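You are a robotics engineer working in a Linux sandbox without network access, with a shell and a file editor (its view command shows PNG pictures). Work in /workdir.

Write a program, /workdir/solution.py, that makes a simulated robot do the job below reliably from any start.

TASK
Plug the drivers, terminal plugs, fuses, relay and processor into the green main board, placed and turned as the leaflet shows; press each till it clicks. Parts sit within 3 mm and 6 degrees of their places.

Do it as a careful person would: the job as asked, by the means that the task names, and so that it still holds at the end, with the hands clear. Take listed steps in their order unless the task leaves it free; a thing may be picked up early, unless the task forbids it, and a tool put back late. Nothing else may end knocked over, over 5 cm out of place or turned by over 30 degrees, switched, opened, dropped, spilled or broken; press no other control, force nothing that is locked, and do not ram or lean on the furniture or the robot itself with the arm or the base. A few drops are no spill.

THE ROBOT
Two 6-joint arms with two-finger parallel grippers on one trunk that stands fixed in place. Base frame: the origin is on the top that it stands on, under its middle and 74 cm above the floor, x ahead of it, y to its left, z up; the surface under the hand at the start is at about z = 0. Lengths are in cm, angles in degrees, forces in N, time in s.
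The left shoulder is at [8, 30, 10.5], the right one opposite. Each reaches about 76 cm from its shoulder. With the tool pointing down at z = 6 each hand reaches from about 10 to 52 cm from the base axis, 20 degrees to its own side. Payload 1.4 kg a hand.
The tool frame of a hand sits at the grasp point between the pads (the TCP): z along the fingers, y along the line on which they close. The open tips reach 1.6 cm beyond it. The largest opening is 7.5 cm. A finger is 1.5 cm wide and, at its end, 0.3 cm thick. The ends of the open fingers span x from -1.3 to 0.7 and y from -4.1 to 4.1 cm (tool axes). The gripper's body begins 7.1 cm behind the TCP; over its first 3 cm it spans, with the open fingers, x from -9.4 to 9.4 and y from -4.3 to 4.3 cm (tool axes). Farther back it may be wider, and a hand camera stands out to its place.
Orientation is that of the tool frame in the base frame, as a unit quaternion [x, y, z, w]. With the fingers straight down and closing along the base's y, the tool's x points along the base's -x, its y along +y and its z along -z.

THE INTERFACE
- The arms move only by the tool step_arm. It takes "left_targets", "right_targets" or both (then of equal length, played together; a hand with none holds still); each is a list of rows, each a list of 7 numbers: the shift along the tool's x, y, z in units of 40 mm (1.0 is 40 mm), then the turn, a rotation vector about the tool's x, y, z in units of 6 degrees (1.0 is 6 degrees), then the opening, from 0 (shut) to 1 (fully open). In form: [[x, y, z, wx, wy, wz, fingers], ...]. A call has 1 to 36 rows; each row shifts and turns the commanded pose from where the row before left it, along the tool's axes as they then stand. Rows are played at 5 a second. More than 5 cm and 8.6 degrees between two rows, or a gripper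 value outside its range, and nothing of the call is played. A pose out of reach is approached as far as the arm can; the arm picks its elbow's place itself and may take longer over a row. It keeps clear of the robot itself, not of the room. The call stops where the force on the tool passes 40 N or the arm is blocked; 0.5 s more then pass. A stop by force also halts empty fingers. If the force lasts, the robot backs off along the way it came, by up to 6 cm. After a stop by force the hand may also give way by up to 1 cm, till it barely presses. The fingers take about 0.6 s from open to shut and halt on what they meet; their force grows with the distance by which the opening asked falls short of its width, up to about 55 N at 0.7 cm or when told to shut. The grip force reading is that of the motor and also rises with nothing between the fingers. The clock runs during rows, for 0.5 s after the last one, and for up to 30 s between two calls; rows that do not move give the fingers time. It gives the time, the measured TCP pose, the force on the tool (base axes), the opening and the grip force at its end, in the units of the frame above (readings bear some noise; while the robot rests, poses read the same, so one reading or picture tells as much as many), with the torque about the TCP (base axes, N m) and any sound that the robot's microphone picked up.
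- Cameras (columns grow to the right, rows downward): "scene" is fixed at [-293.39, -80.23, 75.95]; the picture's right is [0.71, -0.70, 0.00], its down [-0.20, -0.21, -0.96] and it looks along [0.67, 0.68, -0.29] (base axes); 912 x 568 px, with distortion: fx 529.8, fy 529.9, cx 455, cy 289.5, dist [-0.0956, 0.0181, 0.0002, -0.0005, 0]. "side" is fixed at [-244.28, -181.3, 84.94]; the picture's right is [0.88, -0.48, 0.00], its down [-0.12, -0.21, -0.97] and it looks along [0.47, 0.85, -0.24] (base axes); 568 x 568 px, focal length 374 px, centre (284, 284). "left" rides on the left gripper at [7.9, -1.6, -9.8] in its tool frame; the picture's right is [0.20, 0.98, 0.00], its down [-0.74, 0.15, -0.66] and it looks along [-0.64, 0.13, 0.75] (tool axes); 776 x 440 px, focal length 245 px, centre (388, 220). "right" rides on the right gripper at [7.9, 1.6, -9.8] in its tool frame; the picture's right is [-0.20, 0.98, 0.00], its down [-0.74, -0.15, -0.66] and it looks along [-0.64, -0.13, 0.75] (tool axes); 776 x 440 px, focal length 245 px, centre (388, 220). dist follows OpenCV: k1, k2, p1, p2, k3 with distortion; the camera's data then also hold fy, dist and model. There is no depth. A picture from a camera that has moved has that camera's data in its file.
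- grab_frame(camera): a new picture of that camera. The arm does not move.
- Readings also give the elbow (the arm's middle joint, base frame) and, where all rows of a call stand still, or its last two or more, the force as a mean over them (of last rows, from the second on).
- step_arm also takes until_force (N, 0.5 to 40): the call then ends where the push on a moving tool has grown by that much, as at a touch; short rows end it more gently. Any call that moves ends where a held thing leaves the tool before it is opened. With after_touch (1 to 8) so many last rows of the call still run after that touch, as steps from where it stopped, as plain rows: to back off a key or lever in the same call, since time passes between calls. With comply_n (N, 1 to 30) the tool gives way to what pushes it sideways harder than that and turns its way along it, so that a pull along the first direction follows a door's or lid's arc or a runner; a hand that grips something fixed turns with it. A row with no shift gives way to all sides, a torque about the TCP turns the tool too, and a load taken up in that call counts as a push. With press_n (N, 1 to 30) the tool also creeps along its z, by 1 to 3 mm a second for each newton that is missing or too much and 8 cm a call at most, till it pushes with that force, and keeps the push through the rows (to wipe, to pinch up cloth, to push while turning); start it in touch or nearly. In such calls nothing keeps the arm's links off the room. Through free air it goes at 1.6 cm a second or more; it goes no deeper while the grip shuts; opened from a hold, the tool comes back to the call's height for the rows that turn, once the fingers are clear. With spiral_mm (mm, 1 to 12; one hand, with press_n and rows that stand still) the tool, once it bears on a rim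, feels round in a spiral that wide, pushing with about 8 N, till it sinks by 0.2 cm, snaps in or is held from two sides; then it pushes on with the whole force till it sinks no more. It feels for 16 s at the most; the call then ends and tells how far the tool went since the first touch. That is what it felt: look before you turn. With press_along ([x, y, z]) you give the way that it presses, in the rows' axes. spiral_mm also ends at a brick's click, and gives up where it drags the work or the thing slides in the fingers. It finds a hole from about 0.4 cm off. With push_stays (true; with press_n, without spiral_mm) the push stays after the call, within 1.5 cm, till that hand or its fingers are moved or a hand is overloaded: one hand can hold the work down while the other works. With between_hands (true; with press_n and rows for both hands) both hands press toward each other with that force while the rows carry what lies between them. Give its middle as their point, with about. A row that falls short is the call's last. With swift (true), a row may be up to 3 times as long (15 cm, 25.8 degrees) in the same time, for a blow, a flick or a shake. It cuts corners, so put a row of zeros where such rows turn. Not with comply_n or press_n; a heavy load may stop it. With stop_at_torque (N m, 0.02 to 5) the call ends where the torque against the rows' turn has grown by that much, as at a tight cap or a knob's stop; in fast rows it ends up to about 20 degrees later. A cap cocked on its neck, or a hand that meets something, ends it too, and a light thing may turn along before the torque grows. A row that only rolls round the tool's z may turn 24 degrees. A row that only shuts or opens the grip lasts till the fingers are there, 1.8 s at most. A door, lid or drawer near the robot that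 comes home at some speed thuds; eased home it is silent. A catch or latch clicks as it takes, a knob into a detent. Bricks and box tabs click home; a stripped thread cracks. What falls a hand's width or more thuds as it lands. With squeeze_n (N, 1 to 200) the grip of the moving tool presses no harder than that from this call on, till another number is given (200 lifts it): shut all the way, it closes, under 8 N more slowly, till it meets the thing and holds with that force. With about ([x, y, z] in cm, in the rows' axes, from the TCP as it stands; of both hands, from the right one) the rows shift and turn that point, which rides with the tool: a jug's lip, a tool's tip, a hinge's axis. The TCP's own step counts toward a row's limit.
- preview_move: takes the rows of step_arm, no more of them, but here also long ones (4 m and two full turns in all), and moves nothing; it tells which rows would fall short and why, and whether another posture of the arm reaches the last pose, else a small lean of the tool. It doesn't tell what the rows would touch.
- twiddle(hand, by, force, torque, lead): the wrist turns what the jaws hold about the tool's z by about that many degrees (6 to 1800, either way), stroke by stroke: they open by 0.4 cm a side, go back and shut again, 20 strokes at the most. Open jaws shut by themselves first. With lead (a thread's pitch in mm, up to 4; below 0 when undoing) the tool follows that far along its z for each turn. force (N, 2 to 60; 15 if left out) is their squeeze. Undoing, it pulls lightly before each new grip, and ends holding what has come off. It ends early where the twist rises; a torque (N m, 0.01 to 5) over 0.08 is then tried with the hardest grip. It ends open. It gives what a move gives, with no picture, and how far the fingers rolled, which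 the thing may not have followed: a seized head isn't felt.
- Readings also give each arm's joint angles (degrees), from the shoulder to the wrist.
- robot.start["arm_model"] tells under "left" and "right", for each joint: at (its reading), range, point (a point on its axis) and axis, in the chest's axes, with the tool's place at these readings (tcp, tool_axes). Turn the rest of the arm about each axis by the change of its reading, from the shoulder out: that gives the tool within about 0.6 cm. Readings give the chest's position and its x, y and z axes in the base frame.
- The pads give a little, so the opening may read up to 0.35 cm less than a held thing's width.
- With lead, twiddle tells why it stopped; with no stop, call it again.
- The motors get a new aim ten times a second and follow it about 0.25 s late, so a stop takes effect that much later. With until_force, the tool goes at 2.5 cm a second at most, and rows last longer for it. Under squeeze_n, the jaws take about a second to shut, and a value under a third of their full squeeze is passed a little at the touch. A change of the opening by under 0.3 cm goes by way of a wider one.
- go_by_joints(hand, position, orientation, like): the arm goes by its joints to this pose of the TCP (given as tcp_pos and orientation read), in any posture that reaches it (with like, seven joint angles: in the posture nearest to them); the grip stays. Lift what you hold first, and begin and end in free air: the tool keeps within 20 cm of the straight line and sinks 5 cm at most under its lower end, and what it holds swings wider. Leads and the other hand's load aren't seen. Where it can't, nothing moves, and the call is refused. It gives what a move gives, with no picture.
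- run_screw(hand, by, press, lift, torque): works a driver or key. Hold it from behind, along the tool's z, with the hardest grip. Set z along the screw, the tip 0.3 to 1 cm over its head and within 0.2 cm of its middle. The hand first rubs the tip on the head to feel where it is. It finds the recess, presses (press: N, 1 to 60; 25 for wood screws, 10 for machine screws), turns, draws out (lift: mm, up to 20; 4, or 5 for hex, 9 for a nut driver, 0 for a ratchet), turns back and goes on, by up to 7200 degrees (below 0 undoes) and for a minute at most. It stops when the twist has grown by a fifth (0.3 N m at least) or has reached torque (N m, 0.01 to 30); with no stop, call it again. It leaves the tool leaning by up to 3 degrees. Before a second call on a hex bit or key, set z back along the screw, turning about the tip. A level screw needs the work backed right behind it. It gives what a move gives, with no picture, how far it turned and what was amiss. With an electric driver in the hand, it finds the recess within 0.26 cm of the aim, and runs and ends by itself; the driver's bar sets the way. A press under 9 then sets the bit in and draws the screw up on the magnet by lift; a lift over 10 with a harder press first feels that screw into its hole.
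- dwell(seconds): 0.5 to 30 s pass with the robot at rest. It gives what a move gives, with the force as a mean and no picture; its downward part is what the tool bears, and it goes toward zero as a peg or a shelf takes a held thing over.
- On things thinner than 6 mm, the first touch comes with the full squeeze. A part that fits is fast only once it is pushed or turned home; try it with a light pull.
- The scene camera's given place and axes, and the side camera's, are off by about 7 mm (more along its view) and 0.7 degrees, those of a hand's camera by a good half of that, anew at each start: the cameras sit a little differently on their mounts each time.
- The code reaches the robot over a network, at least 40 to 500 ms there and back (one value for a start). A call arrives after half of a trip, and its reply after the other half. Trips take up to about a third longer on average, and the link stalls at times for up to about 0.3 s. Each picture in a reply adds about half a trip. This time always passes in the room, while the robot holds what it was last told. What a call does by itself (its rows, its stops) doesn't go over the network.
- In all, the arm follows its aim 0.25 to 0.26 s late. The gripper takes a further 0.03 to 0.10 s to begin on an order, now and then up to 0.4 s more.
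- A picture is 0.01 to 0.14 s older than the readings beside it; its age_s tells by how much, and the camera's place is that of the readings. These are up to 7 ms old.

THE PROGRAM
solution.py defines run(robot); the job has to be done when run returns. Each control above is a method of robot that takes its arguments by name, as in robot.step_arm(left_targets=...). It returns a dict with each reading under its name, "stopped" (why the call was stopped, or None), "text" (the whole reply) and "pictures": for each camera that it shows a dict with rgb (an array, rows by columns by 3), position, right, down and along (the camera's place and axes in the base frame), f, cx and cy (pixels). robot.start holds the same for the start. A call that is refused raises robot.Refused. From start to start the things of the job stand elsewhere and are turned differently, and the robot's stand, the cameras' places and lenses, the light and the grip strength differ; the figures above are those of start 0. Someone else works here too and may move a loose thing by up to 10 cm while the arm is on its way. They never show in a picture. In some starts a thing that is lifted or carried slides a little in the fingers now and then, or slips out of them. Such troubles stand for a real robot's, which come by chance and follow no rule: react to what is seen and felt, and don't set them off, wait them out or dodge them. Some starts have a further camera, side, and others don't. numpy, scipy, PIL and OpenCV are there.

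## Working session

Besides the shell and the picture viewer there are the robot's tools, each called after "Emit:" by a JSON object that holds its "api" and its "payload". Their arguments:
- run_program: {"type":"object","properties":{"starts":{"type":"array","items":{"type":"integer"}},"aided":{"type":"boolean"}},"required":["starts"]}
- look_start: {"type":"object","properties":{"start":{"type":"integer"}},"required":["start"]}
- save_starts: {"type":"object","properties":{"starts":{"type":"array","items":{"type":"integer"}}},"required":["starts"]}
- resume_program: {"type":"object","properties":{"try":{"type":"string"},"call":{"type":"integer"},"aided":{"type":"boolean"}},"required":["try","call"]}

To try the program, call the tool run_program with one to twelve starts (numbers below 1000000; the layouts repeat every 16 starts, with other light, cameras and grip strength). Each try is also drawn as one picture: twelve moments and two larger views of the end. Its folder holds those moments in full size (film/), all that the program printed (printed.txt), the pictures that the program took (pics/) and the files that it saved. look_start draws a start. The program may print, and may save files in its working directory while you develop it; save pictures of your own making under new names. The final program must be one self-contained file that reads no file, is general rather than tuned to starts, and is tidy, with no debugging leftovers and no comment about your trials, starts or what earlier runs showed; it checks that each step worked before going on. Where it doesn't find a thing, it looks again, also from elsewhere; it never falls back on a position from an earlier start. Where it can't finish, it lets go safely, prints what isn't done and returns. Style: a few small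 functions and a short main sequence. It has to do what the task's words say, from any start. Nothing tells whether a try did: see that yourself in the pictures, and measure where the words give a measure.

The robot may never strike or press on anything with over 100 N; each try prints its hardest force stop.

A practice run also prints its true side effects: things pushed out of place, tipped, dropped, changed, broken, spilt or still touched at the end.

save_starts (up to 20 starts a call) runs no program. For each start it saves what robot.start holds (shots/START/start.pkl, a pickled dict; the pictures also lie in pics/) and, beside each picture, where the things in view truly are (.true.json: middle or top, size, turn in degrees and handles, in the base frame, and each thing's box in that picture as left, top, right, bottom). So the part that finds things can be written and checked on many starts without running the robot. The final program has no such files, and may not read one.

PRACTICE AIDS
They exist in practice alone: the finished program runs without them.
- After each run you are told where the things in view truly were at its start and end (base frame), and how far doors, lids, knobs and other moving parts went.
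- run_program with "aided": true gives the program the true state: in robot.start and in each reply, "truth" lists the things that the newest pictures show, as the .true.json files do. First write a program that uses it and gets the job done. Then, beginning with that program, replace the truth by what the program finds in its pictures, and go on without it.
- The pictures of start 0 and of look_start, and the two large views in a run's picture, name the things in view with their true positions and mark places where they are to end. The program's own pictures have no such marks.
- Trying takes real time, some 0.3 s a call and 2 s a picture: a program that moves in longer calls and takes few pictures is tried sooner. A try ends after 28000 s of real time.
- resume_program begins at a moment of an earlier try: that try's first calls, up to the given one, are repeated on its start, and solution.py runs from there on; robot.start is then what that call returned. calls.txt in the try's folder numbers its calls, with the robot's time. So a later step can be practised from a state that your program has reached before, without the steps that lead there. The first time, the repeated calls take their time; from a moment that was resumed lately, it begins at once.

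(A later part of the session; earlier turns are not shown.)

```bash
cd /workdir && cat src/s7*
```

```text
# ---------------------------------------------------------------- handling a part

EMPTY = .3


def grounded(part, relief):
    """The part exactly at rest on the table or a tray, if it nearly is so."""
    ups = rests(part.kind) @ part.pose[:3, :3].T
    tilt = np.degrees(np.cross(ups[ups[:, 2].argmax()], (0, 0, 1)))
    level = replace(part, pose=shift(*part.middle) @ from_vector(np.r_[0, 0, 0, tilt]) @ shift(*-part.middle) @ part.pose)
    rise = min(part.middle[2] - relief.room(part.middle[None], relief.fine)[0], 1) - level.corners[..., 2].min()
    if np.linalg.norm(tilt) < 8 and abs(rise) < .5:
        return replace(level, pose=shift(z=rise) @ level.pose)
    return replace(part, pose=shift(z=max(-part.corners[..., 2].min(), 0)) @ part.pose)


def squared(held):
    """The part turned and shifted as flat jaws do it."""
    axis = np.abs(held.pose[1, :3]).argmax()
    tilt = np.degrees(np.arcsin(np.cross(held.pose[:3, axis] * np.sign(held.pose[1, axis]), (0, 1, 0))))
    return Thing(held.kind, shift(*held.middle * [1, 0, 1]) @ from_vector(np.r_[0, 0, 0, tilt]) @ shift(*-held.middle) @ held.pose)


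def in_fingers(shot, held, slide=None):
    """How the part sits in the tool frame. One picture tells little about its pitch and its distance, so the
    pitch is kept firmly, and the distance too unless the part is taken to have slid by some length."""
    view, along_view = copy(shot), spin('y', 38) @ shift(*-held.middle)
    view.camera = along_view @ shot.arm.mount()
    centred = Thing(held.kind, shift(slide or 0) @ along_view @ squared(held).pose @ shift(z=held.size[2] / 2),
                    boxes=held.boxes - np.array([0, 0, 1, 0, 0, 1, 0]) * held.size[2] / 2)
    seen = fit([view], centred, (4, 3, 2, 1.5, 1, 1, .7, .7), stiffness=(1, 60, 80 if slide is None else 8, 1, 1, 1))
    return Thing(held.kind, inverse(along_view) @ seen.pose @ shift(z=-held.size[2] / 2), seen.share, seen.cover)


def check_hold(bench, shot):
    """Makes sure that the part is still in the fingers, and follows it if it has slid there."""
    arm, held = bench.arm, bench.arm.held
    if arm.width() < EMPTY:
        arm.fail('the fingers hold nothing')
    seen = in_fingers(shot, held)
    moved = np.linalg.norm(np.cross(seen.middle - held.middle, arm.mount()[:3, 2]))
    log('hold', seen.middle - held.middle, 'moved', moved, 'share', seen.share, 'width', arm.width(), in_hand(bench, seen))
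    if seen.share > .3 and (moved > .07 or not held.share):
        arm.held = seen
    if seen.share < .45 or moved > .2:
        slid = max((in_fingers(shot, held, slide) for slide in (-.8, -.4, 0, .4, .8)), key=merit)
        log('hold slid', slid.middle - held.middle, slid.share, slid.cover - seen.cover)
        if slid.share > max(seen.share + .1, .45) and slid.cover > seen.cover - .05:
            arm.held = slid


def lift(arm, height):
    arm.follow(raised(arm, np.tile(arm.joints(), (4, 1)), np.linspace(.25, 1, 4) * height), stride=1.5)


def hover(bench, pose, height=3.5):
    travel(bench.arm, bench.relief(), raised(bench.arm, bench.arm.posture(pose)[None], height)[0])


def lower(arm, pose, height=.3):
    arm.follow(raised(arm, np.tile(arm.posture(pose), (4, 1)), np.array([3, 2, 1, height])), stride=1.)


def last_look(bench, shot, part):
    """The part as the hand sees it from just above; None if it is not there."""
    def match(pose, blurs):
        return fit([view], Thing(part.kind, pose), blurs, bench.things(part), stiffness=(8, 8, 20, .5, .5, .02))

    view = shot.facing(part.middle)
    offsets = np.stack(combinations((-.7, 0, .7), (-1.2, -.6, 0, .6, 1.2)), 1) @ view.camera[:3, :2].T
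    rough = max((match(shift(*offset) @ part.pose, (4, 3, 2, 1.5)) for offset in offsets),
                key=lambda seen: merit(seen) - distance(seen.pose, part.pose) / 20)
    seen = match(rough.pose, (2, 1.5, 1, 1, .7))
    log('last look', gap(part.pose, seen.pose), describe(bench, seen))
    return seen if seen.cover > -.08 and seen.share + seen.cover > .3 else None


def trays_match(bench, shot, part):
    """How well the trays, lying where they did, match the picture round a part."""
    window = shot.window(part, 130)
    usable = np.float32(crop(shot.open, window) > grow(np.uint8(render([part], shot.camera, window)[1] >= 0), 4))
    both = np.float32(np.dstack([render(bench.trays, shot.camera, window)[1] // 3 == PAINT['teal'], crop(shot.likeness('teal'), window)]))
    drawn, seen = (smooth(both, usable, 3) - smooth(both, usable, 16))[usable > 0].T
    log('trays', (drawn @ seen + 40) / (np.linalg.norm(drawn) * np.linalg.norm(seen) + 40), drawn @ drawn, seen @ seen)
    return (drawn @ seen + 40) / (np.linalg.norm(drawn) * np.linalg.norm(seen) + 40)


def prise(bench, gripped):
    """Levers a caught part out: rocks it to both sides, as far as the hand has room, while it holds the tray down."""
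    arm, part = bench.arm, gripped @ bench.arm.held.pose
    hinge = shift(*part[:3, 3]) @ spin('z', heading(gripped[:3, 1]))
    for side in (1, -1):
        tipped = hinge @ spin('y', side * np.arange(0, 51, 5)) @ inverse(hinge)
        low = carry(tipped @ part, corners(arm.held.boxes).reshape(-1, 3))[..., 2].min(1)
        poses = shift(z=low[0] - low) @ tipped @ gripped
        poses = poses[:max(1, np.cumprod(hindrance(arm, bench.relief(), shift(z=.8) @ poses, arm.width()) < IMPOSSIBLE).sum())]
        for P in (poses, poses[::-1]):
            arm.bear(P, part[:3, 3], np.full(len(P), 12))
            log('prised', len(poses), gap(gripped, arm.tool()), arm.reply[arm.name + '_ft_force'], arm.reply[arm.name + '_ft_torque'], arm.width(), bench.snap() and '')


def draw_out(bench, on_tray):
    """Lifts the part just gripped. If its tray comes up with it, sets both down again and frees the part."""
    arm = bench.arm
    for first in (True, False):
        gripped = arm.tool()
        lift(arm, 5)
        shot = bench.snap()
        if not on_tray or trays_match(bench, shot, replace(arm.held, pose=arm.tool() @ arm.held.pose)) > .42:
            return check_hold(bench, shot)
        lower(arm, gripped, 0)
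        if first:
            prise(bench, gripped)
    bench.loose.append(Thing(arm.held.kind, gripped @ arm.held.pose))
    let_go(arm, 2)
    raise Setback('the part is caught in its tray')


def pick(bench, part, pose, opening):
    arm = bench.arm
    arm.opening = opening
    hover(bench, pose)
    shot = bench.snap()
    seen = last_look(bench, shot, part)
    if not seen:
        bench.lost_at = part.middle
        arm.fail('the part is no longer where it was')
    on_tray = bench.follow_trays(shot, seen)
    pose = shift(*(seen.middle - part.middle)) @ pose
    if arm.leeway(pose) < -2:
        arm.fail('the part is just out of reach')
    lower(arm, pose)
    arm.settle(pose, .15)
    log('at grip', gap(pose, arm.tool()))
    if distance(pose, arm.tool()) > .7:
        arm.fail('something is in the way of the fingers')
    arm.held = squared(Thing(part.kind, inverse(arm.tool()) @ seen.pose))
    bench.loose.remove(part)
    arm.grip(0)
    draw_out(bench, on_tray and trays_match(bench, shot, seen) > .55)


def rake(bench, part, start, way):
    arm = bench.arm
    arm.opening = 0
    hover(bench, start)
    lower(arm, start)
    arm.settle(shift(z=.3) @ start, 1)
    strokes = np.r_[0, 0, 0, np.linspace(0, 1, 12)]
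    arm.bear(shift(*np.outer(way, strokes)) @ start, start[:3, 3], np.minimum(np.arange(len(strokes)), 1.5))
    log('raked', gap(start, arm.tool()), bench.snap() and '')
    lift(arm, 4)
    arm.mishaps.append(start)
    part.pose, part.share = shift(*way / 2) @ part.pose, 0


def search(bench, kind):
    """Looks for a part that has gone astray: where it was lost, all over the table, then closely on the board."""
    if bench.lost_at is not None:
        point, bench.lost_at = np.r_[bench.lost_at[:2], 1.5], None
        bench.inspect(point, 13, 3)
    if not bench.parts(kind):
        bench.resurvey([bench.sight_board()])
    for x in (-9, 0, 9):
        if not bench.parts(kind):
            bench.inspect(carry(bench.board.pose, [(x, 0, 2)])[0], 11)
    if not bench.parts(kind):
        raise Setback(f'no {kind} is in sight')


def plan_pick(bench, part, socket):
    outlook = bench.outlook(part, socket)
    part.pose = grounded(part, outlook.relief).pose
    return plan_grip(bench.arm, bench.relief(), part, outlook)


def close_look(bench, part):
    """The part as it shows from nearby. If someone has moved it, other things may have moved too."""
    bench.inspect(part.middle, 7)
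    near = [other for other in bench.parts(part.kind) if np.linalg.norm(other.middle - part.middle) < (2.5 if part.share else 7)]
    if near:
        return min(near, key=lambda other: np.linalg.norm(other.middle - part.middle))
    if part.share:
        bench.resurvey([bench.sight_board()])
    else:
        bench.lost_at = part.middle
    raise Setback('the part is no longer where it was')


def fetch(bench, socket):
    """Takes the handiest part for a socket; else takes away what is in the way, or rakes it to a better place."""
    bench.arm.opening = FULL_OPENING
    search(bench, socket[0])
    part = close_look(bench, min(bench.parts(socket[0]), key=lambda part: plan_pick(bench, part, socket)[0]))
    _, risk, *grip = plan_pick(bench, part, socket)
    if risk < RISKY:
        return pick(bench, part, *grip)
    cost, *stroke = plan_rake(bench.arm, bench.relief(part), part)
    options = [(risk + 15, pick, part, *grip), (cost, rake, part, *stroke)]
    for other in bench.loose:
        apart = np.linalg.norm(other.middle - part.middle)
        if other is not part and apart < 12:
            _, risk, *grip = plan_pick(bench, other, socket)
            options.append((risk - 30 if apart < 6.5 and risk < RISKY else max(risk, 70) + apart, pick, other, *grip))
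    cost, action, *plan = min(options, key=lambda option: option[0])
    if cost > IMPOSSIBLE:
        bench.arm.mishaps = []
        raise Setback('the fingers cannot get at the part')
    return action(bench, *plan)


def let_go(arm, slack):
    arm.grip(arm.width() + slack)
    arm.held = None
    lift(arm, 4)


def lay_down(bench, socket):
    arm = bench.arm
    pose = plan_rest(arm, free_spots(arm, bench.relief(), bench.things()), bench.outlook(arm.held, socket))
    hover(bench, pose @ inverse(arm.held.pose))
    check_hold(bench, bench.snap())
    target = pose @ inverse(arm.held.pose)
    lower(arm, target, .5)
    arm.settle(shift(z=.05) @ target, .3)
    bench.loose.append(Thing(arm.held.kind, pose))
    arm.regrips += 1
    let_go(arm, 2)
    log('laid', describe(bench, bench.loose[-1]))


# ---------------------------------------------------------------- plugging a part in

def best_seat(bench, socket):
    """The pose, in the board's frame, in which the held part can be plugged in; None if there is none."""
    arm, seats = bench.arm, bench.seats(socket)
    cost = seating_cost(arm, bench.relief(), seats, inverse(arm.held.pose)[None], arm.width(), .1)[:, 0]
    square = any(-.25 < width - arm.width() < .5 for width in np.ptp(arm.held.corners[[0, 2 % len(arm.held.boxes)], :, 1], axis=1))
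    log('seat', cost, square, arm.posture(seats[cost.argmin()] @ inverse(arm.held.pose)).round())
    return inverse(bench.board.pose) @ seats[cost.argmin()] if square and cost.min() < 40 else None


def sight_socket(bench, place):
    """The tool's pose with the part seated, from one picture of both."""
    arm, shot = bench.arm, bench.snap()
    check_hold(bench, shot)
    part = replace(arm.held, pose=arm.tool(shot.joints) @ arm.held.pose)
    board = find_board(shot, bench.board, [part])
    if not board or distance(board.pose @ place, bench.board.pose @ place) > 1.5:
        arm.mishaps.append(arm.tool())
        bench.sight_board()
        raise Setback('the main board has moved')
    log('sight', gap(place, inverse(board.pose) @ part.pose), board.share, describe(bench, replace(part, pose=bench.board.pose @ inverse(board.pose) @ part.pose)).split('|')[-1])
    return board.pose @ place @ inverse(arm.held.pose)


def line_up(bench, place):
    """Brings the part's tongue just over its socket; gives the tool's pose with the part seated."""
    arm, seated = bench.arm, sight_socket(bench, place)
    for _ in range(3):
        arm.settle(shift(z=TONGUE + .5) @ seated, .15)
        seated = sight_socket(bench, place)
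        if distance(arm.tool(), shift(z=TONGUE + .5) @ seated) < .35:
            break
    return seated


def press(arm, seated, radius):
    """Sets the tongue on the socket, circles till it has found the mouth, and presses till the part clicks."""
    clicks, tongue = arm.clicks, (seated @ arm.held.pose)[:3, 3]
    radii = np.r_[0, 0, 0, 0, np.linspace(.25, radius, int(20 * radius)), .3, 0]
    height = np.maximum(TONGUE + .25 - .2 * np.arange(len(radii)), TONGUE - .25)
    circles = shift(*radii * spin('z', 52 * np.arange(len(radii)))[:, :2, 0].T, height)
    with suppress(Setback):
        arm.bear(circles @ seated, tongue, np.clip(np.arange(len(radii)) - 1, 0, 2.5))
        for force in (5, 10, 15, 20):
            clicked = arm.clicks > clicks
            arm.bear(shift(z=[0, 0, -.1]) @ seated, tongue, force + np.array([-3, -1.5, 0]))
            log('press', force, arm.reply[arm.name + '_ft_force'], gap(seated, arm.tool()))
            if clicked:
                break
    arm.play([nudge(arm.aim, gap(arm.aim, arm.reading()) * share) for share in (.5, 1, 1)])
    return arm.clicks > clicks


def plug_in(bench, socket, place):
    """Presses the held part into its socket; if it will not click, lays it down to be gripped anew."""
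    arm = bench.arm
    hover(bench, bench.board.pose @ place @ inverse(arm.held.pose))
    for radius in (.55, 1.1):
        if press(arm, line_up(bench, place), radius):
            bench.loose.append(Thing(socket[0], bench.seats(socket)[0]))
            let_go(arm, 1.2)
            return check_seat(bench, socket, bench.loose[-1])
        lift(arm, 2.5)
    arm.mishaps.append(arm.tool())
    check_hold(bench, bench.snap())
    return lay_down(bench, socket)


def check_seat(bench, socket, part):
    """Counts a socket as filled if pictures from above show the part in it, turned the right way."""
    kind, x, y = socket
    bench.arm.opening, shots, votes = FULL_OPENING, [], 0
    for _ in range(3):
        shots.append(bench.look_at(around(part.middle, 2), 13, shots))
        board = find_board(shots[-1], bench.board, [part]) or bench.board
        seat = board.pose @ shift(x, y, SEAT)
        view = [shots[-1].facing(Thing(kind, seat).middle)]
        seen = fit(view, Thing(kind, seat), (1.5, 1, .7), [board], stiffness=(20, 20, 20, .1, .1, .1))
        fits = [fit(view, Thing(kind, seen.pose @ turn), [.7], [board]) for turn in likenesses(kind)]
        log('check', [(round(f.share, 2), round(f.cover, 2)) for f in fits], gap(seat, seen.pose), describe(bench, part).split('|')[-1])
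        votes += np.array([merit(turned) for turned in fits])
        if seen.share > .3 and distance(seen.pose, seat) < .3 and all(votes[0] > votes[1:] + .02 * (3 - len(shots))):
            bench.loose.remove(part)
            bench.empty.remove(socket)
            bench.board.boxes = np.vstack([bench.board.boxes, part.boxes + [x, y, SEAT, x, y, SEAT, 0]])
            return
    raise Setback('the part does not sit right')


# ---------------------------------------------------------------- the job

STEPS, PATIENCE = 24, 7000


def next_step(bench, socket):
    arm = bench.arm
    if arm.held and arm.balks:
        arm.grip(0)
    if arm.held and arm.width() < EMPTY:
        arm.held, bench.lost_at = None, arm.tool()[:3, 3]
    if not bench.white:
        bench.survey()
    elif not arm.held:
        fetch(bench, socket)
    elif arm.held.kind == socket[0] and (place := best_seat(bench, socket)) is not None:
        plug_in(bench, socket, place)
    else:
        lay_down(bench, socket)


def fill(bench, socket):
    """Works on one socket till its part is in, or too many steps have been spent on it."""
    bench.arm.mishaps, bench.arm.regrips = [], 0
    for _ in range(STEPS):
        if socket not in bench.empty or bench.arm.reply['t'] > PATIENCE:
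            return
        try:
            log(checkpoint(bench), socket)
            next_step(bench, socket)
        except (Setback, bench.arm.robot.Refused) as setback:
            log('SETBACK', setback)
            bench.troubles[socket] = setback


def finish(bench):
    """Lays down what is still held, draws the hand clear and tells what is left undone."""
    arm = bench.arm
    with suppress(Setback, arm.robot.Refused):
        if arm.held:
            lay_down(bench, bench.empty[0])
        arm.follow(raised(arm, arm.joints()[None], max(14 - arm.tool()[2, 3], 0)))
    for socket in bench.empty:
        print(f'Not done: the {socket[0]} for socket {SOCKETS.index(socket) + 1};', bench.troubles.get(socket, 'it did not go in'))
    print(f'{len(SOCKETS) - len(bench.empty)} of {len(SOCKETS)} parts are plugged in.')
    log('RESULT', verdict(bench))


def run(robot):
    idle, arm = sorted((Arm(robot, name) for name in ('left', 'right')), key=lambda arm: first_glimpse(arm)[1])
    with suppress(Setback):
        idle.follow(raised(idle, idle.joints()[None], 0, min(0, 21 - np.linalg.norm((idle.aim[:3, 3] - idle.foot)[:2]))))
    bench = Bench(arm, idle)
    for socket in 3 * SOCKETS:
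        fill(bench, socket)
    finish(bench)
```

```bash
cd /workdir && cat src/s3* src/s6*
```

```text
# ---------------------------------------------------------------- the arm

JOINT_LOW = np.array([-140, -80, 30, -86, 5, -116])
JOINT_HIGH = np.array([140, 112, 165, 86, 175, 116])
JOINT_GIVE = np.degrees(.01 / np.array([80, 80, 80, 10, 10, 10]))  # per N cm
UPPER_ARM, FOREARM, WRIST = 26.4, np.array([24.5, 6.]), 7.4
FLANGE = DOWN @ shift(4.4, 0, 16.62)
FULL_OPENING = 7.5
# Cross sections of a finger from its tip back: z, least x, greatest x, thickness.
FINGER = np.array([(1.6, -.55, .55, .25), (.5, -1.4, .6, .55), (-.7, -2.3, .65, .9), (-2, -3.4, .7, 1.4),
                   (-3.3, -4.6, .8, 1.9), (-5.1, -6.8, .85, 2.45), (-6.9, -9.5, .9, 2.45)])
# Boxes in the left tool's frame that the robot keeps off itself: middle and half size.
HAND_BULK = np.array([(-4.2, 0, -6.2, 4.2, 5.5, .5), (8.7, -1.7, -11.2, .2, .6, .4),
                      (-5.1, 0, -15.3, 1.5, 1.8, 6.3), (-.5, 0, -2.1, .5, 3.8, 2.7)])
# Balls that stand for the robot's body beside the left arm: middle and radius.
UPPER_ARM_BALLS = np.array([(0, 0, 0, 5.7), *((-.3, 0, z, 4.9) for z in (6, 9, 12))])
FOOT_BALLS = np.array([(7.1, y, 4.5, 4) for y in np.linspace(22.3, 37.7, 7)])
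POST_BALLS = np.array([(0, 0, 3.8, 6.2), (-22, -12, 20, 24), *((0, 0, z, 3.3) for z in range(10, 45, 4))])
# What the readings miss: joint offsets, joint sag per cm of lever, the camera's mount, the arm's foot.
USUAL_ERRORS = np.r_[[0] * 6, 0, .01, .003, .04, .05, 0, [0] * 6, 0, 0, -.1, 0, -1, 0]
ERROR_SPREAD = np.r_[.1, .7, .7, 2.5, 2.5, 2.5, 0, .007, .01, .02, .02, .02, [.4] * 3, [.35] * 3, 0, 0, .2, .4, .5, 0]


def finger_points(width):
    """Corners of both fingers in the tool frame, by finger and cross section."""
    return np.array([[[(x, side * (width / 2 + y), z) for x in (x0, x1) for y in (0, thick)]
                      for z, x0, x1, thick in FINGER] for side in (-1, 1)])


class Arm:
    """One arm: its kinematics as read and as calibrated, and its moves."""

    def __init__(self, robot, name):
        self.robot, self.name, self.reply = robot, name, robot.start
        self.side = 1 if name == 'left' else -1
        self.foot = np.array([6., 30. * self.side, 10.5])
        self.aim, self.balks, self.opening = self.reading(), 1, FULL_OPENING
        self.given_mount = inverse(self.aim) @ camera_pose(robot.start['pictures'][name])
        self.errors, self.droop, self.held = USUAL_ERRORS, 0, None
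        self.clicks, self.regrips, self.mishaps = 0, 0, []

    def reading(self):
        pose = shift(*self.reply[self.name + '_tcp_pos'])
        pose[:3, :3] = Rotation.from_quat(self.reply[self.name + '_orientation']).as_matrix()
        return pose

    def width(self):
        return self.reply[self.name + '_grip_width']

    def push(self):
        return self.reply[self.name + '_ft_force'][2]

    def joints(self):
        return self.solve(self.reading())

    def mount(self):
        return self.given_mount @ from_vector(self.errors[12:18])

    def links(self, q):
        """The frames of the six links as read; the last is the tool."""
        a, b, c, d, e, f = np.moveaxis(q, -1, 0)
        frames = [shift(*self.foot) @ spin('z', -self.side * a)]
        for step in (shift(2) @ spin('y', b), shift(z=UPPER_ARM) @ spin('y', c - 90),
                     shift(FOREARM[0], 0, FOREARM[1]) @ spin('y', d - 90),
                     shift(z=-WRIST) @ spin('x', self.side * (e - 90)), spin('z', self.side * f) @ FLANGE):
            frames.append(frames[-1] @ step)
        return frames

    def solve(self, pose, least_elbow=0):
        """The joint angles at which the tool reads this pose, or comes nearest to it if it is too far."""
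        wrist = shift(*-self.foot) @ pose @ inverse(FLANGE)
        turn = heading(wrist[..., :3, 3])
        m = spin('z', -turn) @ wrist
        pitch, lean = np.arctan2(m[..., 0, 2], m[..., 2, 2]), np.arcsin(np.clip(-m[..., 1, 2], -1, 1))
        x, z = m[..., 0, 3] - 2 + WRIST * np.sin(pitch), m[..., 2, 3] + WRIST * np.cos(pitch)
        fore = np.hypot(*FOREARM)
        bend = np.arccos(np.clip((x * x + z * z - UPPER_ARM ** 2 - fore ** 2) / (2 * UPPER_ARM * fore), -1, 1))
        bend = np.maximum(bend, np.radians(least_elbow - heading(FOREARM)))
        shoulder = np.degrees(np.arctan2(x, z) - np.arctan2(fore * np.sin(bend), UPPER_ARM + fore * np.cos(bend)))
        elbow = np.degrees(bend) + heading(FOREARM)
        return np.stack([-self.side * turn, shoulder, elbow, np.degrees(pitch) - shoulder - elbow + 180,
                         90 + self.side * np.degrees(lean), self.side * heading(m[..., 1, 1::-1])], -1)

    def deflection(self, q):
        """By how much the joints truly stand off their readings."""
        frames = self.links(q)
        hand = carry(frames[5], [(-4.4, 0, -9)])[..., 0, :]
        levers = [np.cross(hand - frame[..., :3, 3], frame[..., :3, axis])[..., 2]
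                  for frame, axis in zip(frames, (2, 1, 1, 1, 0, 2))]
        return self.errors[:6] + self.errors[6:12] * np.stack(levers, -1) * [0, 1, 1, 1, self.side, self.side]

    def tool(self, q=None):
        """Where the tool truly is at these joint readings, or now."""
        q = self.joints() if q is None else q
        return self.stance() @ self.links(q + self.deflection(q))[5]

    def stance(self):
        return shift(*self.foot) @ from_vector(self.errors[18:]) @ shift(*-self.foot)

    def posture(self, pose):
        """The joint readings at which the tool truly has this pose."""
        q = self.solve(inverse(self.stance()) @ pose)
        return self.solve(self.links(q - self.deflection(q))[5], JOINT_LOW[2])

    def leeway(self, pose):
        """Degrees left to the nearest joint stop at this pose; below 0 it is out of reach."""
        q = self.posture(pose)
        return np.minimum(q - JOINT_LOW, JOINT_HIGH - q).min(-1) - 10 * np.maximum(distance(self.tool(q), pose) - .2, 0)

    def hand(self, width):
        """Points on the fingertips, and points on the rest of the hand, in the tool frame."""
        fingers = finger_points(0)
        fingers = np.concatenate([fingers, (fingers[:, 1:] + fingers[:, :-1]) / 2], 1)
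        fingers = np.concatenate([fingers, (fingers[:, :, :2] + fingers[:, :, 2:]) / 2], 2).reshape(-1, 3)
        camera = carry(self.mount(), list(product((-1.4, 0, 1.4), (-1, 0, 1), (-2.2, 0))))
        housing = [*product(np.linspace(-9.6, 1, 6), (-4.5, 4.5), (-6.3, -9.2)), *product([1], (-2.2, 0, 2.2), [-6.3]),
                   *product([-9.5], np.linspace(-4.5, 4.5, 5), [-5.2]), *product((-7, -1.8), (-2.6, 2.6), (-13, -17, -21))]
        shut = np.array([*fingers, *camera, *housing])
        sides = np.repeat([(0, -1, 0), (0, 1, 0), (0, 0, 0)], [len(fingers) // 2] * 2 + [len(shut) - len(fingers)], 0)
        points, tips = shut + np.multiply.outer(width / 2, sides), shut[:, 2] > -1.5
        return points[..., tips, :], points[..., ~tips, :]

    def outline(self, tool, width):
        """The same in the base frame, with the wrist."""
        tips, rest = self.hand(width)
        wrist = carry(self.links(self.solve(tool))[3], list(product((-3, 4, 10), (-3, 3), (-10, 0))))
        return carry(tool, tips), np.concatenate([carry(tool, rest), wrist], -2)

    def elbow_room(self, q):
        """By how much the robot would let the hand come nearer to the arm's own root, and to the post."""
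        def room(frame, balls):
            middles = carry(inverse(frames[5]) @ frame, balls[:, :3] * mirror) * mirror
            outside = np.maximum(np.abs(middles[..., None, :] - HAND_BULK[:, :3]) - HAND_BULK[:, 3:], 0)
            return (np.sqrt((outside ** 2 @ np.ones(3)).min(-1)) - balls[:, 3]).min(-1)

        frames, mirror = self.links(q), np.array([1, self.side, 1])
        return np.array([np.minimum(room(frames[1], UPPER_ARM_BALLS), room(np.eye(4), FOOT_BALLS)), room(np.eye(4), POST_BALLS)])

    def play(self, poses):
        """Commands these poses (as read), each in one row if a row can go that far."""
        steps = []
        for start, end in zip([self.aim, *poses], poses):
            count = int(max(distance(start, end) / 4.7, angle_between(start, end) / 8.3)) + 1
            steps += [nudge(start, gap(start, end) * (i + 1) / count) for i in range(count)]
        for first in range(0, len(steps), 36):
            aims = [self.aim, *steps[first:first + 36]]
            rows = [np.r_[gap(np.eye(4), inverse(start) @ end) / [4, 4, 4, 6, 6, 6], self.opening / FULL_OPENING].tolist()
                    for start, end in zip(aims, aims[1:])]
            self.reply, self.aim = self.robot.step_arm(**{self.name + '_targets': rows}), aims[-1]
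            self.clicks += 'snap' in self.reply['text'] or 'click' in self.reply['text']
            short = re.search(r'out of reach.*?row (\d+)', self.reply['text'])
            if self.reply['stopped'] or short:
                self.aim = self.reading() if self.reply['stopped'] else aims[int(short[1]) - 1]
                self.balks += 1
                self.fail(self.reply['stopped'] or 'the arm fell short')

    def fail(self, reason):
        """Gives a step up, and shuns the present pose in the next plans."""
        self.mishaps.append(self.tool())
        raise Setback(reason)

    def lag(self):
        return self.solve(self.aim) - self.joints()

    def anchor(self):
        """In free air, makes the commanded pose known again if the robot has not played all rows as given."""
        if self.balks or np.abs(self.lag()).max() > .9:
            with suppress(self.robot.Refused):
                self.reply = self.robot.go_by_joints(
                    hand=self.name, position=self.aim[:3, 3].tolist(), like=list(self.reply[self.name + '_joint angles']),
                    orientation=Rotation.from_matrix(self.aim[:3, :3]).as_quat().tolist())

    def spaced(self, postures, stride):
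        """Poses (as read) along straight joint moves through the postures, a row apart."""
        line = np.vstack([np.linspace(a, b, 30) for a, b in zip(postures, postures[1:])])
        poses = self.links(line)[5]
        rows = np.maximum(distance(poses[1:], poses[:-1]) / stride, angle_between(poses[1:], poses[:-1]) / 8)
        rows = np.r_[0, np.cumsum(np.maximum(rows, np.abs(np.diff(line, axis=0)).max(1) / 14))]
        marks = np.linspace(0, rows[-1], int(rows[-1]) + 2)[1:]
        return list(self.links(np.stack([np.interp(marks, rows, joint) for joint in line.T], 1))[5])

    def follow(self, *legs, stride=4.):
        """Moves through runs of postures, without cutting the corners between the runs."""
        starts = [self.solve(self.aim)] + [leg[-1] for leg in legs]
        self.play([pose for start, leg in zip(starts, legs) for pose in self.spaced([start, *leg], stride)])

    def slide(self, pose, stride=1.5):
        """A short straight move to a true pose."""
        start = self.tool(self.solve(self.aim))
        self.follow([self.posture(nudge(start, gap(start, pose) * share)) for share in (.3, .7, 1)], stride=stride)

    def settle(self, pose, within):
        """Brings the tool exactly to a true pose nearby; a fading quiver frees the joints from their friction."""
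        target = pose
        for _ in range(3):
            quiver = np.outer([0, .5, -.45, .4, -.35, .25, 0], [1, 1, -1, 1, 1, 1])
            self.play(self.links(np.clip(self.posture(target) + quiver, JOINT_LOW, JOINT_HIGH))[5])
            self.droop = self.lag()
            if distance(self.tool(), pose) < within:
                return
            target = nudge(target, .8 * np.clip(gap(self.tool(), pose), -.8, .8))

    def braced(self, poses, spot, forces):
        """The postures to command so that the tool, at these true poses, bears straight down on a spot with these
        forces: they run ahead by as much as each joint gives, so that the hand does not tilt."""
        q = self.posture(poses)
        heights = carry(self.tool(q[:, None] + np.eye(7, 6) / 10) @ inverse(poses)[:, None], [spot])[..., 0, 2]
        return q - np.c_[forces] * np.degrees(heights[:, :6] - heights[:, 6:]) * 10 * JOINT_GIVE

    def bear(self, poses, spot, forces):
        self.play(self.links(np.clip(self.braced(poses, spot, forces) + self.droop, JOINT_LOW, JOINT_HIGH))[5])

    def grip(self, opening):
        self.opening = min(opening, FULL_OPENING)
        self.play([self.aim])


# ---------------------------------------------------------------- keeping track of the table

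def calibrate(arm, sights):
    """Sets the arm's errors so that all sights (a shot, the board's pose before its camera) put the board in
    one level place. Gives that place and the misfit of each sight."""
    q, seen = np.array([shot.joints for shot, _ in sights]), np.array([pose for _, pose in sights])
    middles = [shift(*BOARD_POINTS[sample(shot.open, project(carry(pose, BOARD_POINTS))) > 0].mean(0)) for shot, pose in sights]
    first = levelled(sights[-1][0].camera @ seen[-1])

    def misfits(values):
        arm.errors = USUAL_ERRORS + values[3:] * ERROR_SPREAD
        board = first @ shift(*values[:2]) @ spin('z', values[2])
        gaps = [gap(board @ middle, pose @ middle) for pose, middle in zip(arm.tool(q) @ arm.mount() @ seen, middles)]
        return board, np.array(gaps) / np.repeat([.06, .18], 3)

    best = least_squares(lambda values: np.r_[misfits(values)[1].ravel(), values], np.zeros(27), loss='soft_l1', f_scale=2)
    board, gaps = misfits(best.x)
    return board, np.abs(gaps).max(1)


def first_glimpse(arm):
    """Where this hand's picture at the start suggests the board to be, and how strongly."""
    return locate([Shot(arm, arm.robot.start['pictures'][arm.name])], BOARD_MARKS)


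def find_board(shot, board, others=()):
    """The board as this picture shows it, where it was or anywhere else; None if it does not."""
    for anywhere in (False, True):
        pose = locate([shot], BOARD_MARKS)[0] if anywhere else board.pose
        found = fit([shot], replace(board, pose=pose), (6, 5, 4, 3, 2, 2, 1.5, 1, 1, .6, .6), others, fine=1)
        if found.share > .35:
            return found
    return None


def find_trays(shots):
    trays, pose = [], None
    for _ in range(2):
        pose, score = locate(shots, TRAY_MARKS, shun=pose)
        if score > .2:
            views = sharpest(shots, carry(pose, [point for _, point, _ in TRAY_MARKS]), 3)
            trays.append(max((fit(views, Thing(kind, pose @ spin('z', turn)), (4, 3, 2, 1, 1), fine=1, stiffness=(0, 0, 1e9, 1e9, 1e9, 0))
                              for kind in ('tray A', 'tray B') for turn in (0, 180)), key=lambda tray: tray.cover))
    return trays


class Bench:
    """The working arm, and what is known of the things before it."""

    def __init__(self, arm, idle):
        self.arm, self.white, self.board = arm, None, Thing('main board', first_glimpse(arm)[0])
        self.body = [Thing('trunk', np.eye(4)), Thing('idle arm', levelled(idle.links(idle.joints())[0]))]
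        self.leaflets, self.trays, self.loose, self.empty, self.lost_at = [], [], [], list(SOCKETS), None
        self.troubles = {}

    def things(self, without=None):
        return [thing for thing in (*self.body, self.board, *self.trays, *self.loose) if thing and thing is not without]

    def parts(self, kind):
        return [part for part in self.loose if part.kind == kind]

    def relief(self, without=None):
        return Relief(self.leaflets + self.things(without))

    def seats(self, socket):
        """The poses that a part may have in this socket; drivers and fuses fit either way round."""
        kind, x, y = socket
        return self.board.pose @ shift(x, y, SEAT) @ spin('z', np.array([0, 180] if kind.endswith(('driver', 'fuse')) else [0]))

    def outlook(self, part, socket):
        """What is left to do with a part, if it is for this socket or else for the next one of its kind."""
        socket = next(other for other in (socket, *self.empty) if other[0] == part.kind)
        return Outlook(self.arm, self.relief(part), part.kind, self.seats(socket))

    def snap(self):
        return Shot(self.arm, self.arm.robot.grab_frame(camera=self.arm.name)['pictures'][self.arm.name], self.white)

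    def look_around(self, earlier, count):
        """Adds pictures of the whole table; till the leaflet is found the arm keeps near its foot."""
        shots, relief = list(earlier), self.relief()
        for _ in range(count):
            travel(self.arm, relief, overview(self.arm, relief, shots, 58 if self.leaflets else 42), 1)
            shots.append(self.snap())
        return shots

    def look_at(self, points, away, earlier=()):
        relief, radius = self.relief(), np.linalg.norm((points.mean(0) - self.arm.foot)[:2]) + 5
        travel(self.arm, relief, vantage(self.arm, relief, points, away, earlier, max(radius, 52) if self.white else 45), .5)
        return self.snap()

    def sight_board(self, earlier=()):
        """Looks for the board till a picture shows it well; gives that picture."""
        shots = list(earlier)
        for attempt in range(9):
            shots = self.look_around(shots, 1) if attempt % 3 == 2 else [*shots, self.look_at(carry(self.board.pose, BOARD_POINTS), 22, shots)]
            board = find_board(shots[-1], self.board)
            self.board.pose = board.pose if board else locate(shots[-1:], BOARD_MARKS)[0]
            if board:
                return shots[-1]
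        raise Setback('the main board is not in sight')

    def calibrate(self):
        """Looks at the board in many postures till the sights agree; gives their pictures."""
        sights = []
        for _ in range(30):
            shot = self.sight_board([shot for shot, _ in sights])
            sights.append((shot, inverse(shot.camera) @ self.board.pose))
            self.board.pose, misfits = calibrate(self.arm, sights)
            log('calibrate', misfits, shot.joints.round())
            while misfits.max() > 6 and len(sights) > 1:
                sights = [sight for sight, misfit in zip(sights[1:], misfits[1:]) if misfit < misfits.max()] or sights[-1:]
                self.board.pose, misfits = calibrate(self.arm, sights)
            if len(sights) == 10:
                return [shot for shot, _ in sights]
        raise Setback('the sights of the main board do not agree')

    def survey(self):
        """Calibrates the arm on the main board, then finds everything else."""
        shots = self.calibrate()
        self.white = table_grey(shots)
        for shot in shots:
            shot.white = self.white
            shot.place()
        shots = self.look_around(shots, 2)
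        self.find_leaflet(shots)
        self.resurvey(shots, 5)

    def find_leaflet(self, shots):
        pose, score = locate(shots, LEAFLET_MARKS, 2)
        log('leaflet', score, gap(np.eye(4), pose))
        if score > .18:
            self.leaflets = [Thing('leaflet', pose)]

    def resurvey(self, earlier=(), count=10):
        shots = self.look_around(earlier, count)
        self.find_leaflet(shots)
        self.trays = find_trays(shots)
        self.take_stock(shots, self.arm.foot, 82)

    def follow_trays(self, shot, part):
        """Whether the part lies on a tray; if so, the tray is put exactly where the picture shows it."""
        under = [tray for tray in self.trays if (np.abs(carry(inverse(tray.pose), [part.middle])[0, :2]) < tray.size[:2] / 2).all()]
        for tray in under:
            tray.pose = fit([shot], Thing(tray.kind, tray.pose), (6, 4, 3, 2), self.loose, fine=1, stiffness=(5, 5, 1e9, 1e9, 1e9, .5)).pose
        return bool(under)

    def upset(self, shot, point, radius):
        """Whether the colour of the main board or a tray shows near a point where the table should be bare."""
        bare = 1 - grow(np.uint8(render(self.leaflets + self.things(), shot.camera)[1] >= 0), 8)
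        odd = np.uint8(np.maximum(shot.likeness('pcb'), shot.likeness('teal')) > .8) * bare * shot.open
        near = CHART[np.linalg.norm(CHART - point, axis=-1) < radius + 3]
        log('upset', sample(1 - grow(1 - odd, 5), shot.pixels(near)).sum())
        return sample(1 - grow(1 - odd, 5), shot.pixels(near)).sum() > 40

    def inspect(self, point, radius, count=2):
        """Looks closely at what lies round a point."""
        shots = []
        for _ in range(count):
            shots.append(self.look_at(around(point, radius / 2), radius + 7, shots))
        if any(self.upset(shot, point, radius) for shot in shots):
            self.resurvey([self.sight_board()])
        self.take_stock(shots, point, radius)

    def take_stock(self, shots, centre, radius):
        """Finds afresh the loose parts that these pictures show within a circle."""
        def inside(points):
            return (np.linalg.norm((points - centre)[..., :2], axis=-1) < radius) & (
                sum(sample(1 - grow(1 - shot.open, 10), shot.pixels(points)) for shot in shots) > 0)

        self.loose = [part for part in self.loose if not inside(part.middle[None])[0]]
        tall = Relief(self.body + self.leaflets)
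        for kind, wanted in Counter(kind for kind, _, _ in self.empty).items():
            untried, chart, found = inside(CHART + [0, 0, 1.4]) & (tall.room(CHART, tall.fine) > -1.2) & (CHART[..., 0] > -8), None, 0
            for _ in range(wanted + 4):
                chart = hints(shots, self.things(), kind) if chart is None else chart
                if found == wanted or (chart * untried).max() < .04:
                    break
                point = CHART.reshape(-1, 3)[(chart * untried).argmax()] + [0, 0, 1.4]
                part = recognise(sharpest(shots, around(point, 1.5), 3), self.things(), kind, point)
                log('stock', kind, (chart * untried).max(), point, self.is_new(part), describe(self, part))
                if self.is_new(part):
                    self.loose.append(part)
                    chart, found = None, found + 1
                else:
                    untried &= np.linalg.norm((CHART - point)[..., :2], axis=-1) > 2.5
            surplus = [part for part in self.loose if part.kind == kind][:-wanted]
            self.loose = [part for part in self.loose if part not in surplus]

    def is_new(self, part):
        """Whether a match is good, could lie there, and is not a part already known."""
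        share, cover = dict(processor=(.5, 0), relay=(.55, .08)).get(part.kind, (.3, .08))
        known = [other.middle for other in self.loose] + [Thing(socket[0], self.seats(socket)[0]).middle for socket in SOCKETS if socket not in self.empty]
        return (part.share > share and part.cover > cover and -2 < part.corners[..., 2].min() < 5.5
                and all(np.linalg.norm(part.middle - middle) > 1 for middle in known))
```

```bash
cd /workdir && grep -n "def prise" -A22 src_v2/s7* | head -60; cat exp/wedge.py; cat src/dev.py; cat build.py
```

```text
87:def prise(bench, gripped):
88-    """Levers a caught part out by tipping it over sideways, as far as the hand has room."""
89-    arm, part = bench.arm, gripped @ bench.arm.held.pose
90-    hinge = shift(*part[:3, 3]) @ spin('z', heading(gripped[:3, 1]))
91-    tipped = hinge @ spin('y', np.arange(-70, 71, 5)) @ inverse(hinge) @ part
92-    tipped = shift(z=part[2, 3] - carry(tipped, corners(arm.held.boxes).reshape(-1, 3))[..., 2].min(1)) @ tipped
93-    poses = tipped @ inverse(arm.held.pose)
94-    arm.slide(poses[np.argmin(hindrance(arm, bench.relief(), shift(z=.8) @ poses, arm.width()) + 60 * np.abs(tipped[:, 2, 2]))])
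95-    log('prised', gap(gripped, arm.tool()), arm.reply[arm.name + '_ft_force'], arm.width())
96-
97-
98-def draw_out(bench, on_tray):
99-    """Lifts the part just gripped. If its tray comes up with it, sets both down again and frees the part."""
100-    arm = bench.arm
101-    for first in (True, False):
102-        gripped = arm.tool()
103-        lift(arm, 5)
104-        shot = bench.snap()
105-        if not on_tray or trays_match(bench, shot, replace(arm.held, pose=arm.tool() @ arm.held.pose)) > .42:
106-            return check_hold(bench, shot)
107-        lower(arm, gripped, 0)
108-        if first:
109-            prise(bench, gripped)

LIMIT=300
_sq=square_choices
def square_choices(slacks=(.6,1.1)):
    c=_sq(slacks);return c[np.isin(c[:,0],(0,2))] if len(slacks)==2 else c
_pick=pick
def pick(bench,part,pose,opening): return _pick(bench,part,pose@shift(z=.8),opening)
def draw_out(bench,on_tray):
    arm=bench.arm;g=arm.tool();part=g@arm.held.pose;hinge=shift(*part[:3,3])
    def note(s):
        bench.snap();T=TRUTH['now']
        log('prised',s,gap(g,arm.tool()),arm.reply['right_ft_force'],arm.reply['right_ft_torque'],arm.width(),[(t['centre'],t['yaw'],t['tilt']) for t in T if np.linalg.norm(np.array(t['centre'])[:2]-[18,-12])<6])
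    last=0
    for a in (-25,-50,-75,-100,-30,25,50,70,0):
        P=hinge@spin('z',np.linspace(last,a,abs(a-last)//6+2))@inverse(hinge)@g;last=a
        if arm.leeway(P).min()<0: log('range');continue
        with suppress(Setback): arm.bear(P,part[:3,3],np.full(len(P),12))
        note(a)
    lift(arm,4);note('up')
def run(robot):
    bench,X=restore(robot,STATE);s=[s for s in SOCKETS if s[0]=='yellow fuse'][0]
    for i in range(1):
        try: fetch(bench,s);break
        except Setback as e: log('SETBACK',e)

import pickle, time, traceback, builtins
np.set_printoptions(precision=2,suppress=True,linewidth=200)
TRUTH={};REC=[];LOG=[]
def log(*a):
    LOG.append(f'[{len(REC)+BASE}] '+' '.join(str(np.round(x,2)) if isinstance(x,(float,np.floating)) else str(x) for x in a))
    open('log.txt','a').write(LOG[-1]+'\n')
T0=time.time();LIMIT=globals().get('LIMIT',4500)
NAMES={'driver':'motor driver','plug':'terminal plug','fuse':'plug-in fuse','relay':'power relay','processor':'processor module'}
def describe(bench,part):
    s=f'{part.kind} at {part.middle} r {np.linalg.norm((part.middle-bench.arm.foot)[:2]):.0f} up {part.pose[2,:3]} yaw {heading(part.pose[:3,0]):.0f} sh {part.share:.2f} cv {part.cover:.2f}'
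    T=[t for t in TRUTH.get('all',[]) if t['name']==NAMES[part.kind.split()[-1]]]
    if T and 'board' in TRUTH:
        b=TRUTH['board'];P=Thing(part.kind,shift(*b['centre'][:2])@spin('z',b['yaw'])@inverse(bench.board.pose)@part.pose);t=min(T[::-1],key=lambda t:np.linalg.norm(P.middle-t['centre'])-2*any(t is u for u in TRUTH['now']))
        per=180 if ' ' in part.kind else 360
        s+=f" | d {P.middle-t['centre']} tilt {np.degrees(np.arccos(np.clip(P.pose[2,2],-1,1))):.0f}/{t['tilt']} dyaw {(heading(P.pose[:3,0])-t['yaw']+per/2)%per-per/2:.0f}"
    return s
def in_hand(bench,part):
    return describe(bench,replace(part,pose=bench.arm.tool()@part.pose)).split('|')[-1].split(']')[-1]
def verdict(bench):
    if 'board' not in TRUTH: return ''
    TRUTH['all']=[];S=[]
    for _ in range(2): S.append(bench.look_at(carry(bench.board.pose,BOARD_POINTS),24,S))
    b=TRUTH['board'];B=shift(*b['centre'][:2])@spin('z',b['yaw']);bad=[]
    for i,(k,x,y) in enumerate(SOCKETS):
        m=Thing(k,B@shift(x,y,SEAT)).middle;per=180 if ' ' in k else 360
        if not any(t['name']==NAMES[k.split()[-1]] and np.abs(m-t['centre']).max()<.3 and abs((t['yaw']-b['yaw']+per/2)%per-per/2)<5 for t in TRUTH['all']): bad.append(i+1)
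    return f' bad {bad} '
def note(tr):
    TRUTH['now']=tr;TRUTH['all']=(TRUTH.get('all',[])+tr)[-400:]
    for t in tr:
        if 'main' in t['name']: TRUTH['board']=t
class Recorder:
    def __init__(s,robot):
        s.robot=robot;s.start=robot.start;s.Refused=robot.Refused
    def __getattr__(s,name):
        def call(**kw):
            if time.time()-T0>LIMIT: raise TimeoutError('dev limit')
            try: r=getattr(s.robot,name)(**kw)
            except s.Refused as e:
                REC.append((name,kw,{'refused':str(e)}));log('REFUSED',name,e);raise
            c={k:v for k,v in r.items() if k!='pictures'}
            c['pictures']={k:{a:b for a,b in p.items() if a!='rgb'} for k,p in r['pictures'].items()}
            REC.append((name,kw,c))
            if r.get('truth'): note(r['truth'])
            extra=[l for l in r['text'].splitlines() if not l.startswith(('t:','left_','right_','chest','taken','left joints','right joints','stops so far'))]
            if extra: log('SAYS',' | '.join(extra))
            return r
        return call
STATES={}
def checkpoint(bench,**extra):
    a=bench.arm;pack=lambda T:[(t.kind,t.pose,t.share,t.cover,0.,t.boxes) for t in T]
    STATES[len(REC)+BASE]=pickle.dumps(dict(arm={k:v for k,v in vars(a).items() if k not in('robot','reply','held')},held=pack([a.held])[0] if a.held else None,lost=bench.lost_at,reply={k:v for k,v in a.reply.items() if k!='pictures'},white=bench.white,empty=bench.empty,
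        lists={k:pack(getattr(bench,k)) for k in('body','leaflets','trays','loose')},board=pack([bench.board])[0],truth=TRUTH,extra=extra,chance=CHANCE.bit_generator.state))
    return f'checkpoint {len(REC)+BASE} t={a.reply["t"]}'
def restore(robot,blob):
    d=pickle.loads(blob);a=Arm.__new__(Arm);vars(a).update(d['arm']);a.robot=robot;a.reply=d['reply'];b=Bench.__new__(Bench);b.arm=a;b.white=d['white'];b.empty=d['empty'];b.board=Thing(*d['board'])
    for k,v in d['lists'].items(): setattr(b,k,[Thing(*t[:4]) for t in v])
    a.held=Thing(*d['held'][:4]) if d.get('held') else None;b.lost_at=d.get('lost');vars(a).setdefault('clicks',0);vars(a).setdefault('mishaps',[]);vars(a).setdefault('regrips',0);vars(a).setdefault('droop',0);vars(a).setdefault('balks',1)
    TRUTH.update(d['truth']);lookouts(a);CHANCE.bit_generator.state=d['chance'];return b,d['extra']
BASE=globals().get('BASE',0)
_run=run
def run(robot):
    t=time.time()
    try: _run(Recorder(robot))
    except Exception: log(traceback.format_exc());print(LOG[-1].splitlines()[-1])
    finally:
        st={k:v for k,v in robot.start.items() if k!='pictures'};st['pictures']={k:{a:b for a,b in p.items() if a!='rgb'} for k,p in robot.start['pictures'].items()}
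        pickle.dump((st,REC),open('rec.pkl','wb'));pickle.dump(STATES,open('states.pkl','wb'));open('log.txt','w').write('\n'.join(LOG)+'\n')
        print('real %.0f s, cpu %.0f s'%(time.time()-t,time.process_time()))
#!/usr/bin/env python3
"""build.py [final | exp/file.py ... | RUN:CALL]: dev builds append the recording harness; RUN:CALL embeds a checkpoint as STATE"""
import sys,glob,pickle
a=sys.argv[1:]
s=''.join(open(f).read() for f in sorted(glob.glob('/workdir/src/s[0-9]_*.py')))
def piece(f):
    if ':' not in f: return open(f).read()
    run,call=f.split(':');return f"\nBASE={call}\nSTATE={pickle.load(open(f'/workdir/runs/{run}/states.pkl','rb'))[int(call)]!r}\n"
if a==['final']: s=''.join(l for l in s.splitlines(True) if not l.lstrip().startswith('log('))
else: s+='\n'+''.join(map(piece,a))+open('/workdir/src/dev.py').read()
open('/workdir/solution.py','w').write(s);compile(s,'solution.py','exec');print(len(s.splitlines()),'lines')
```

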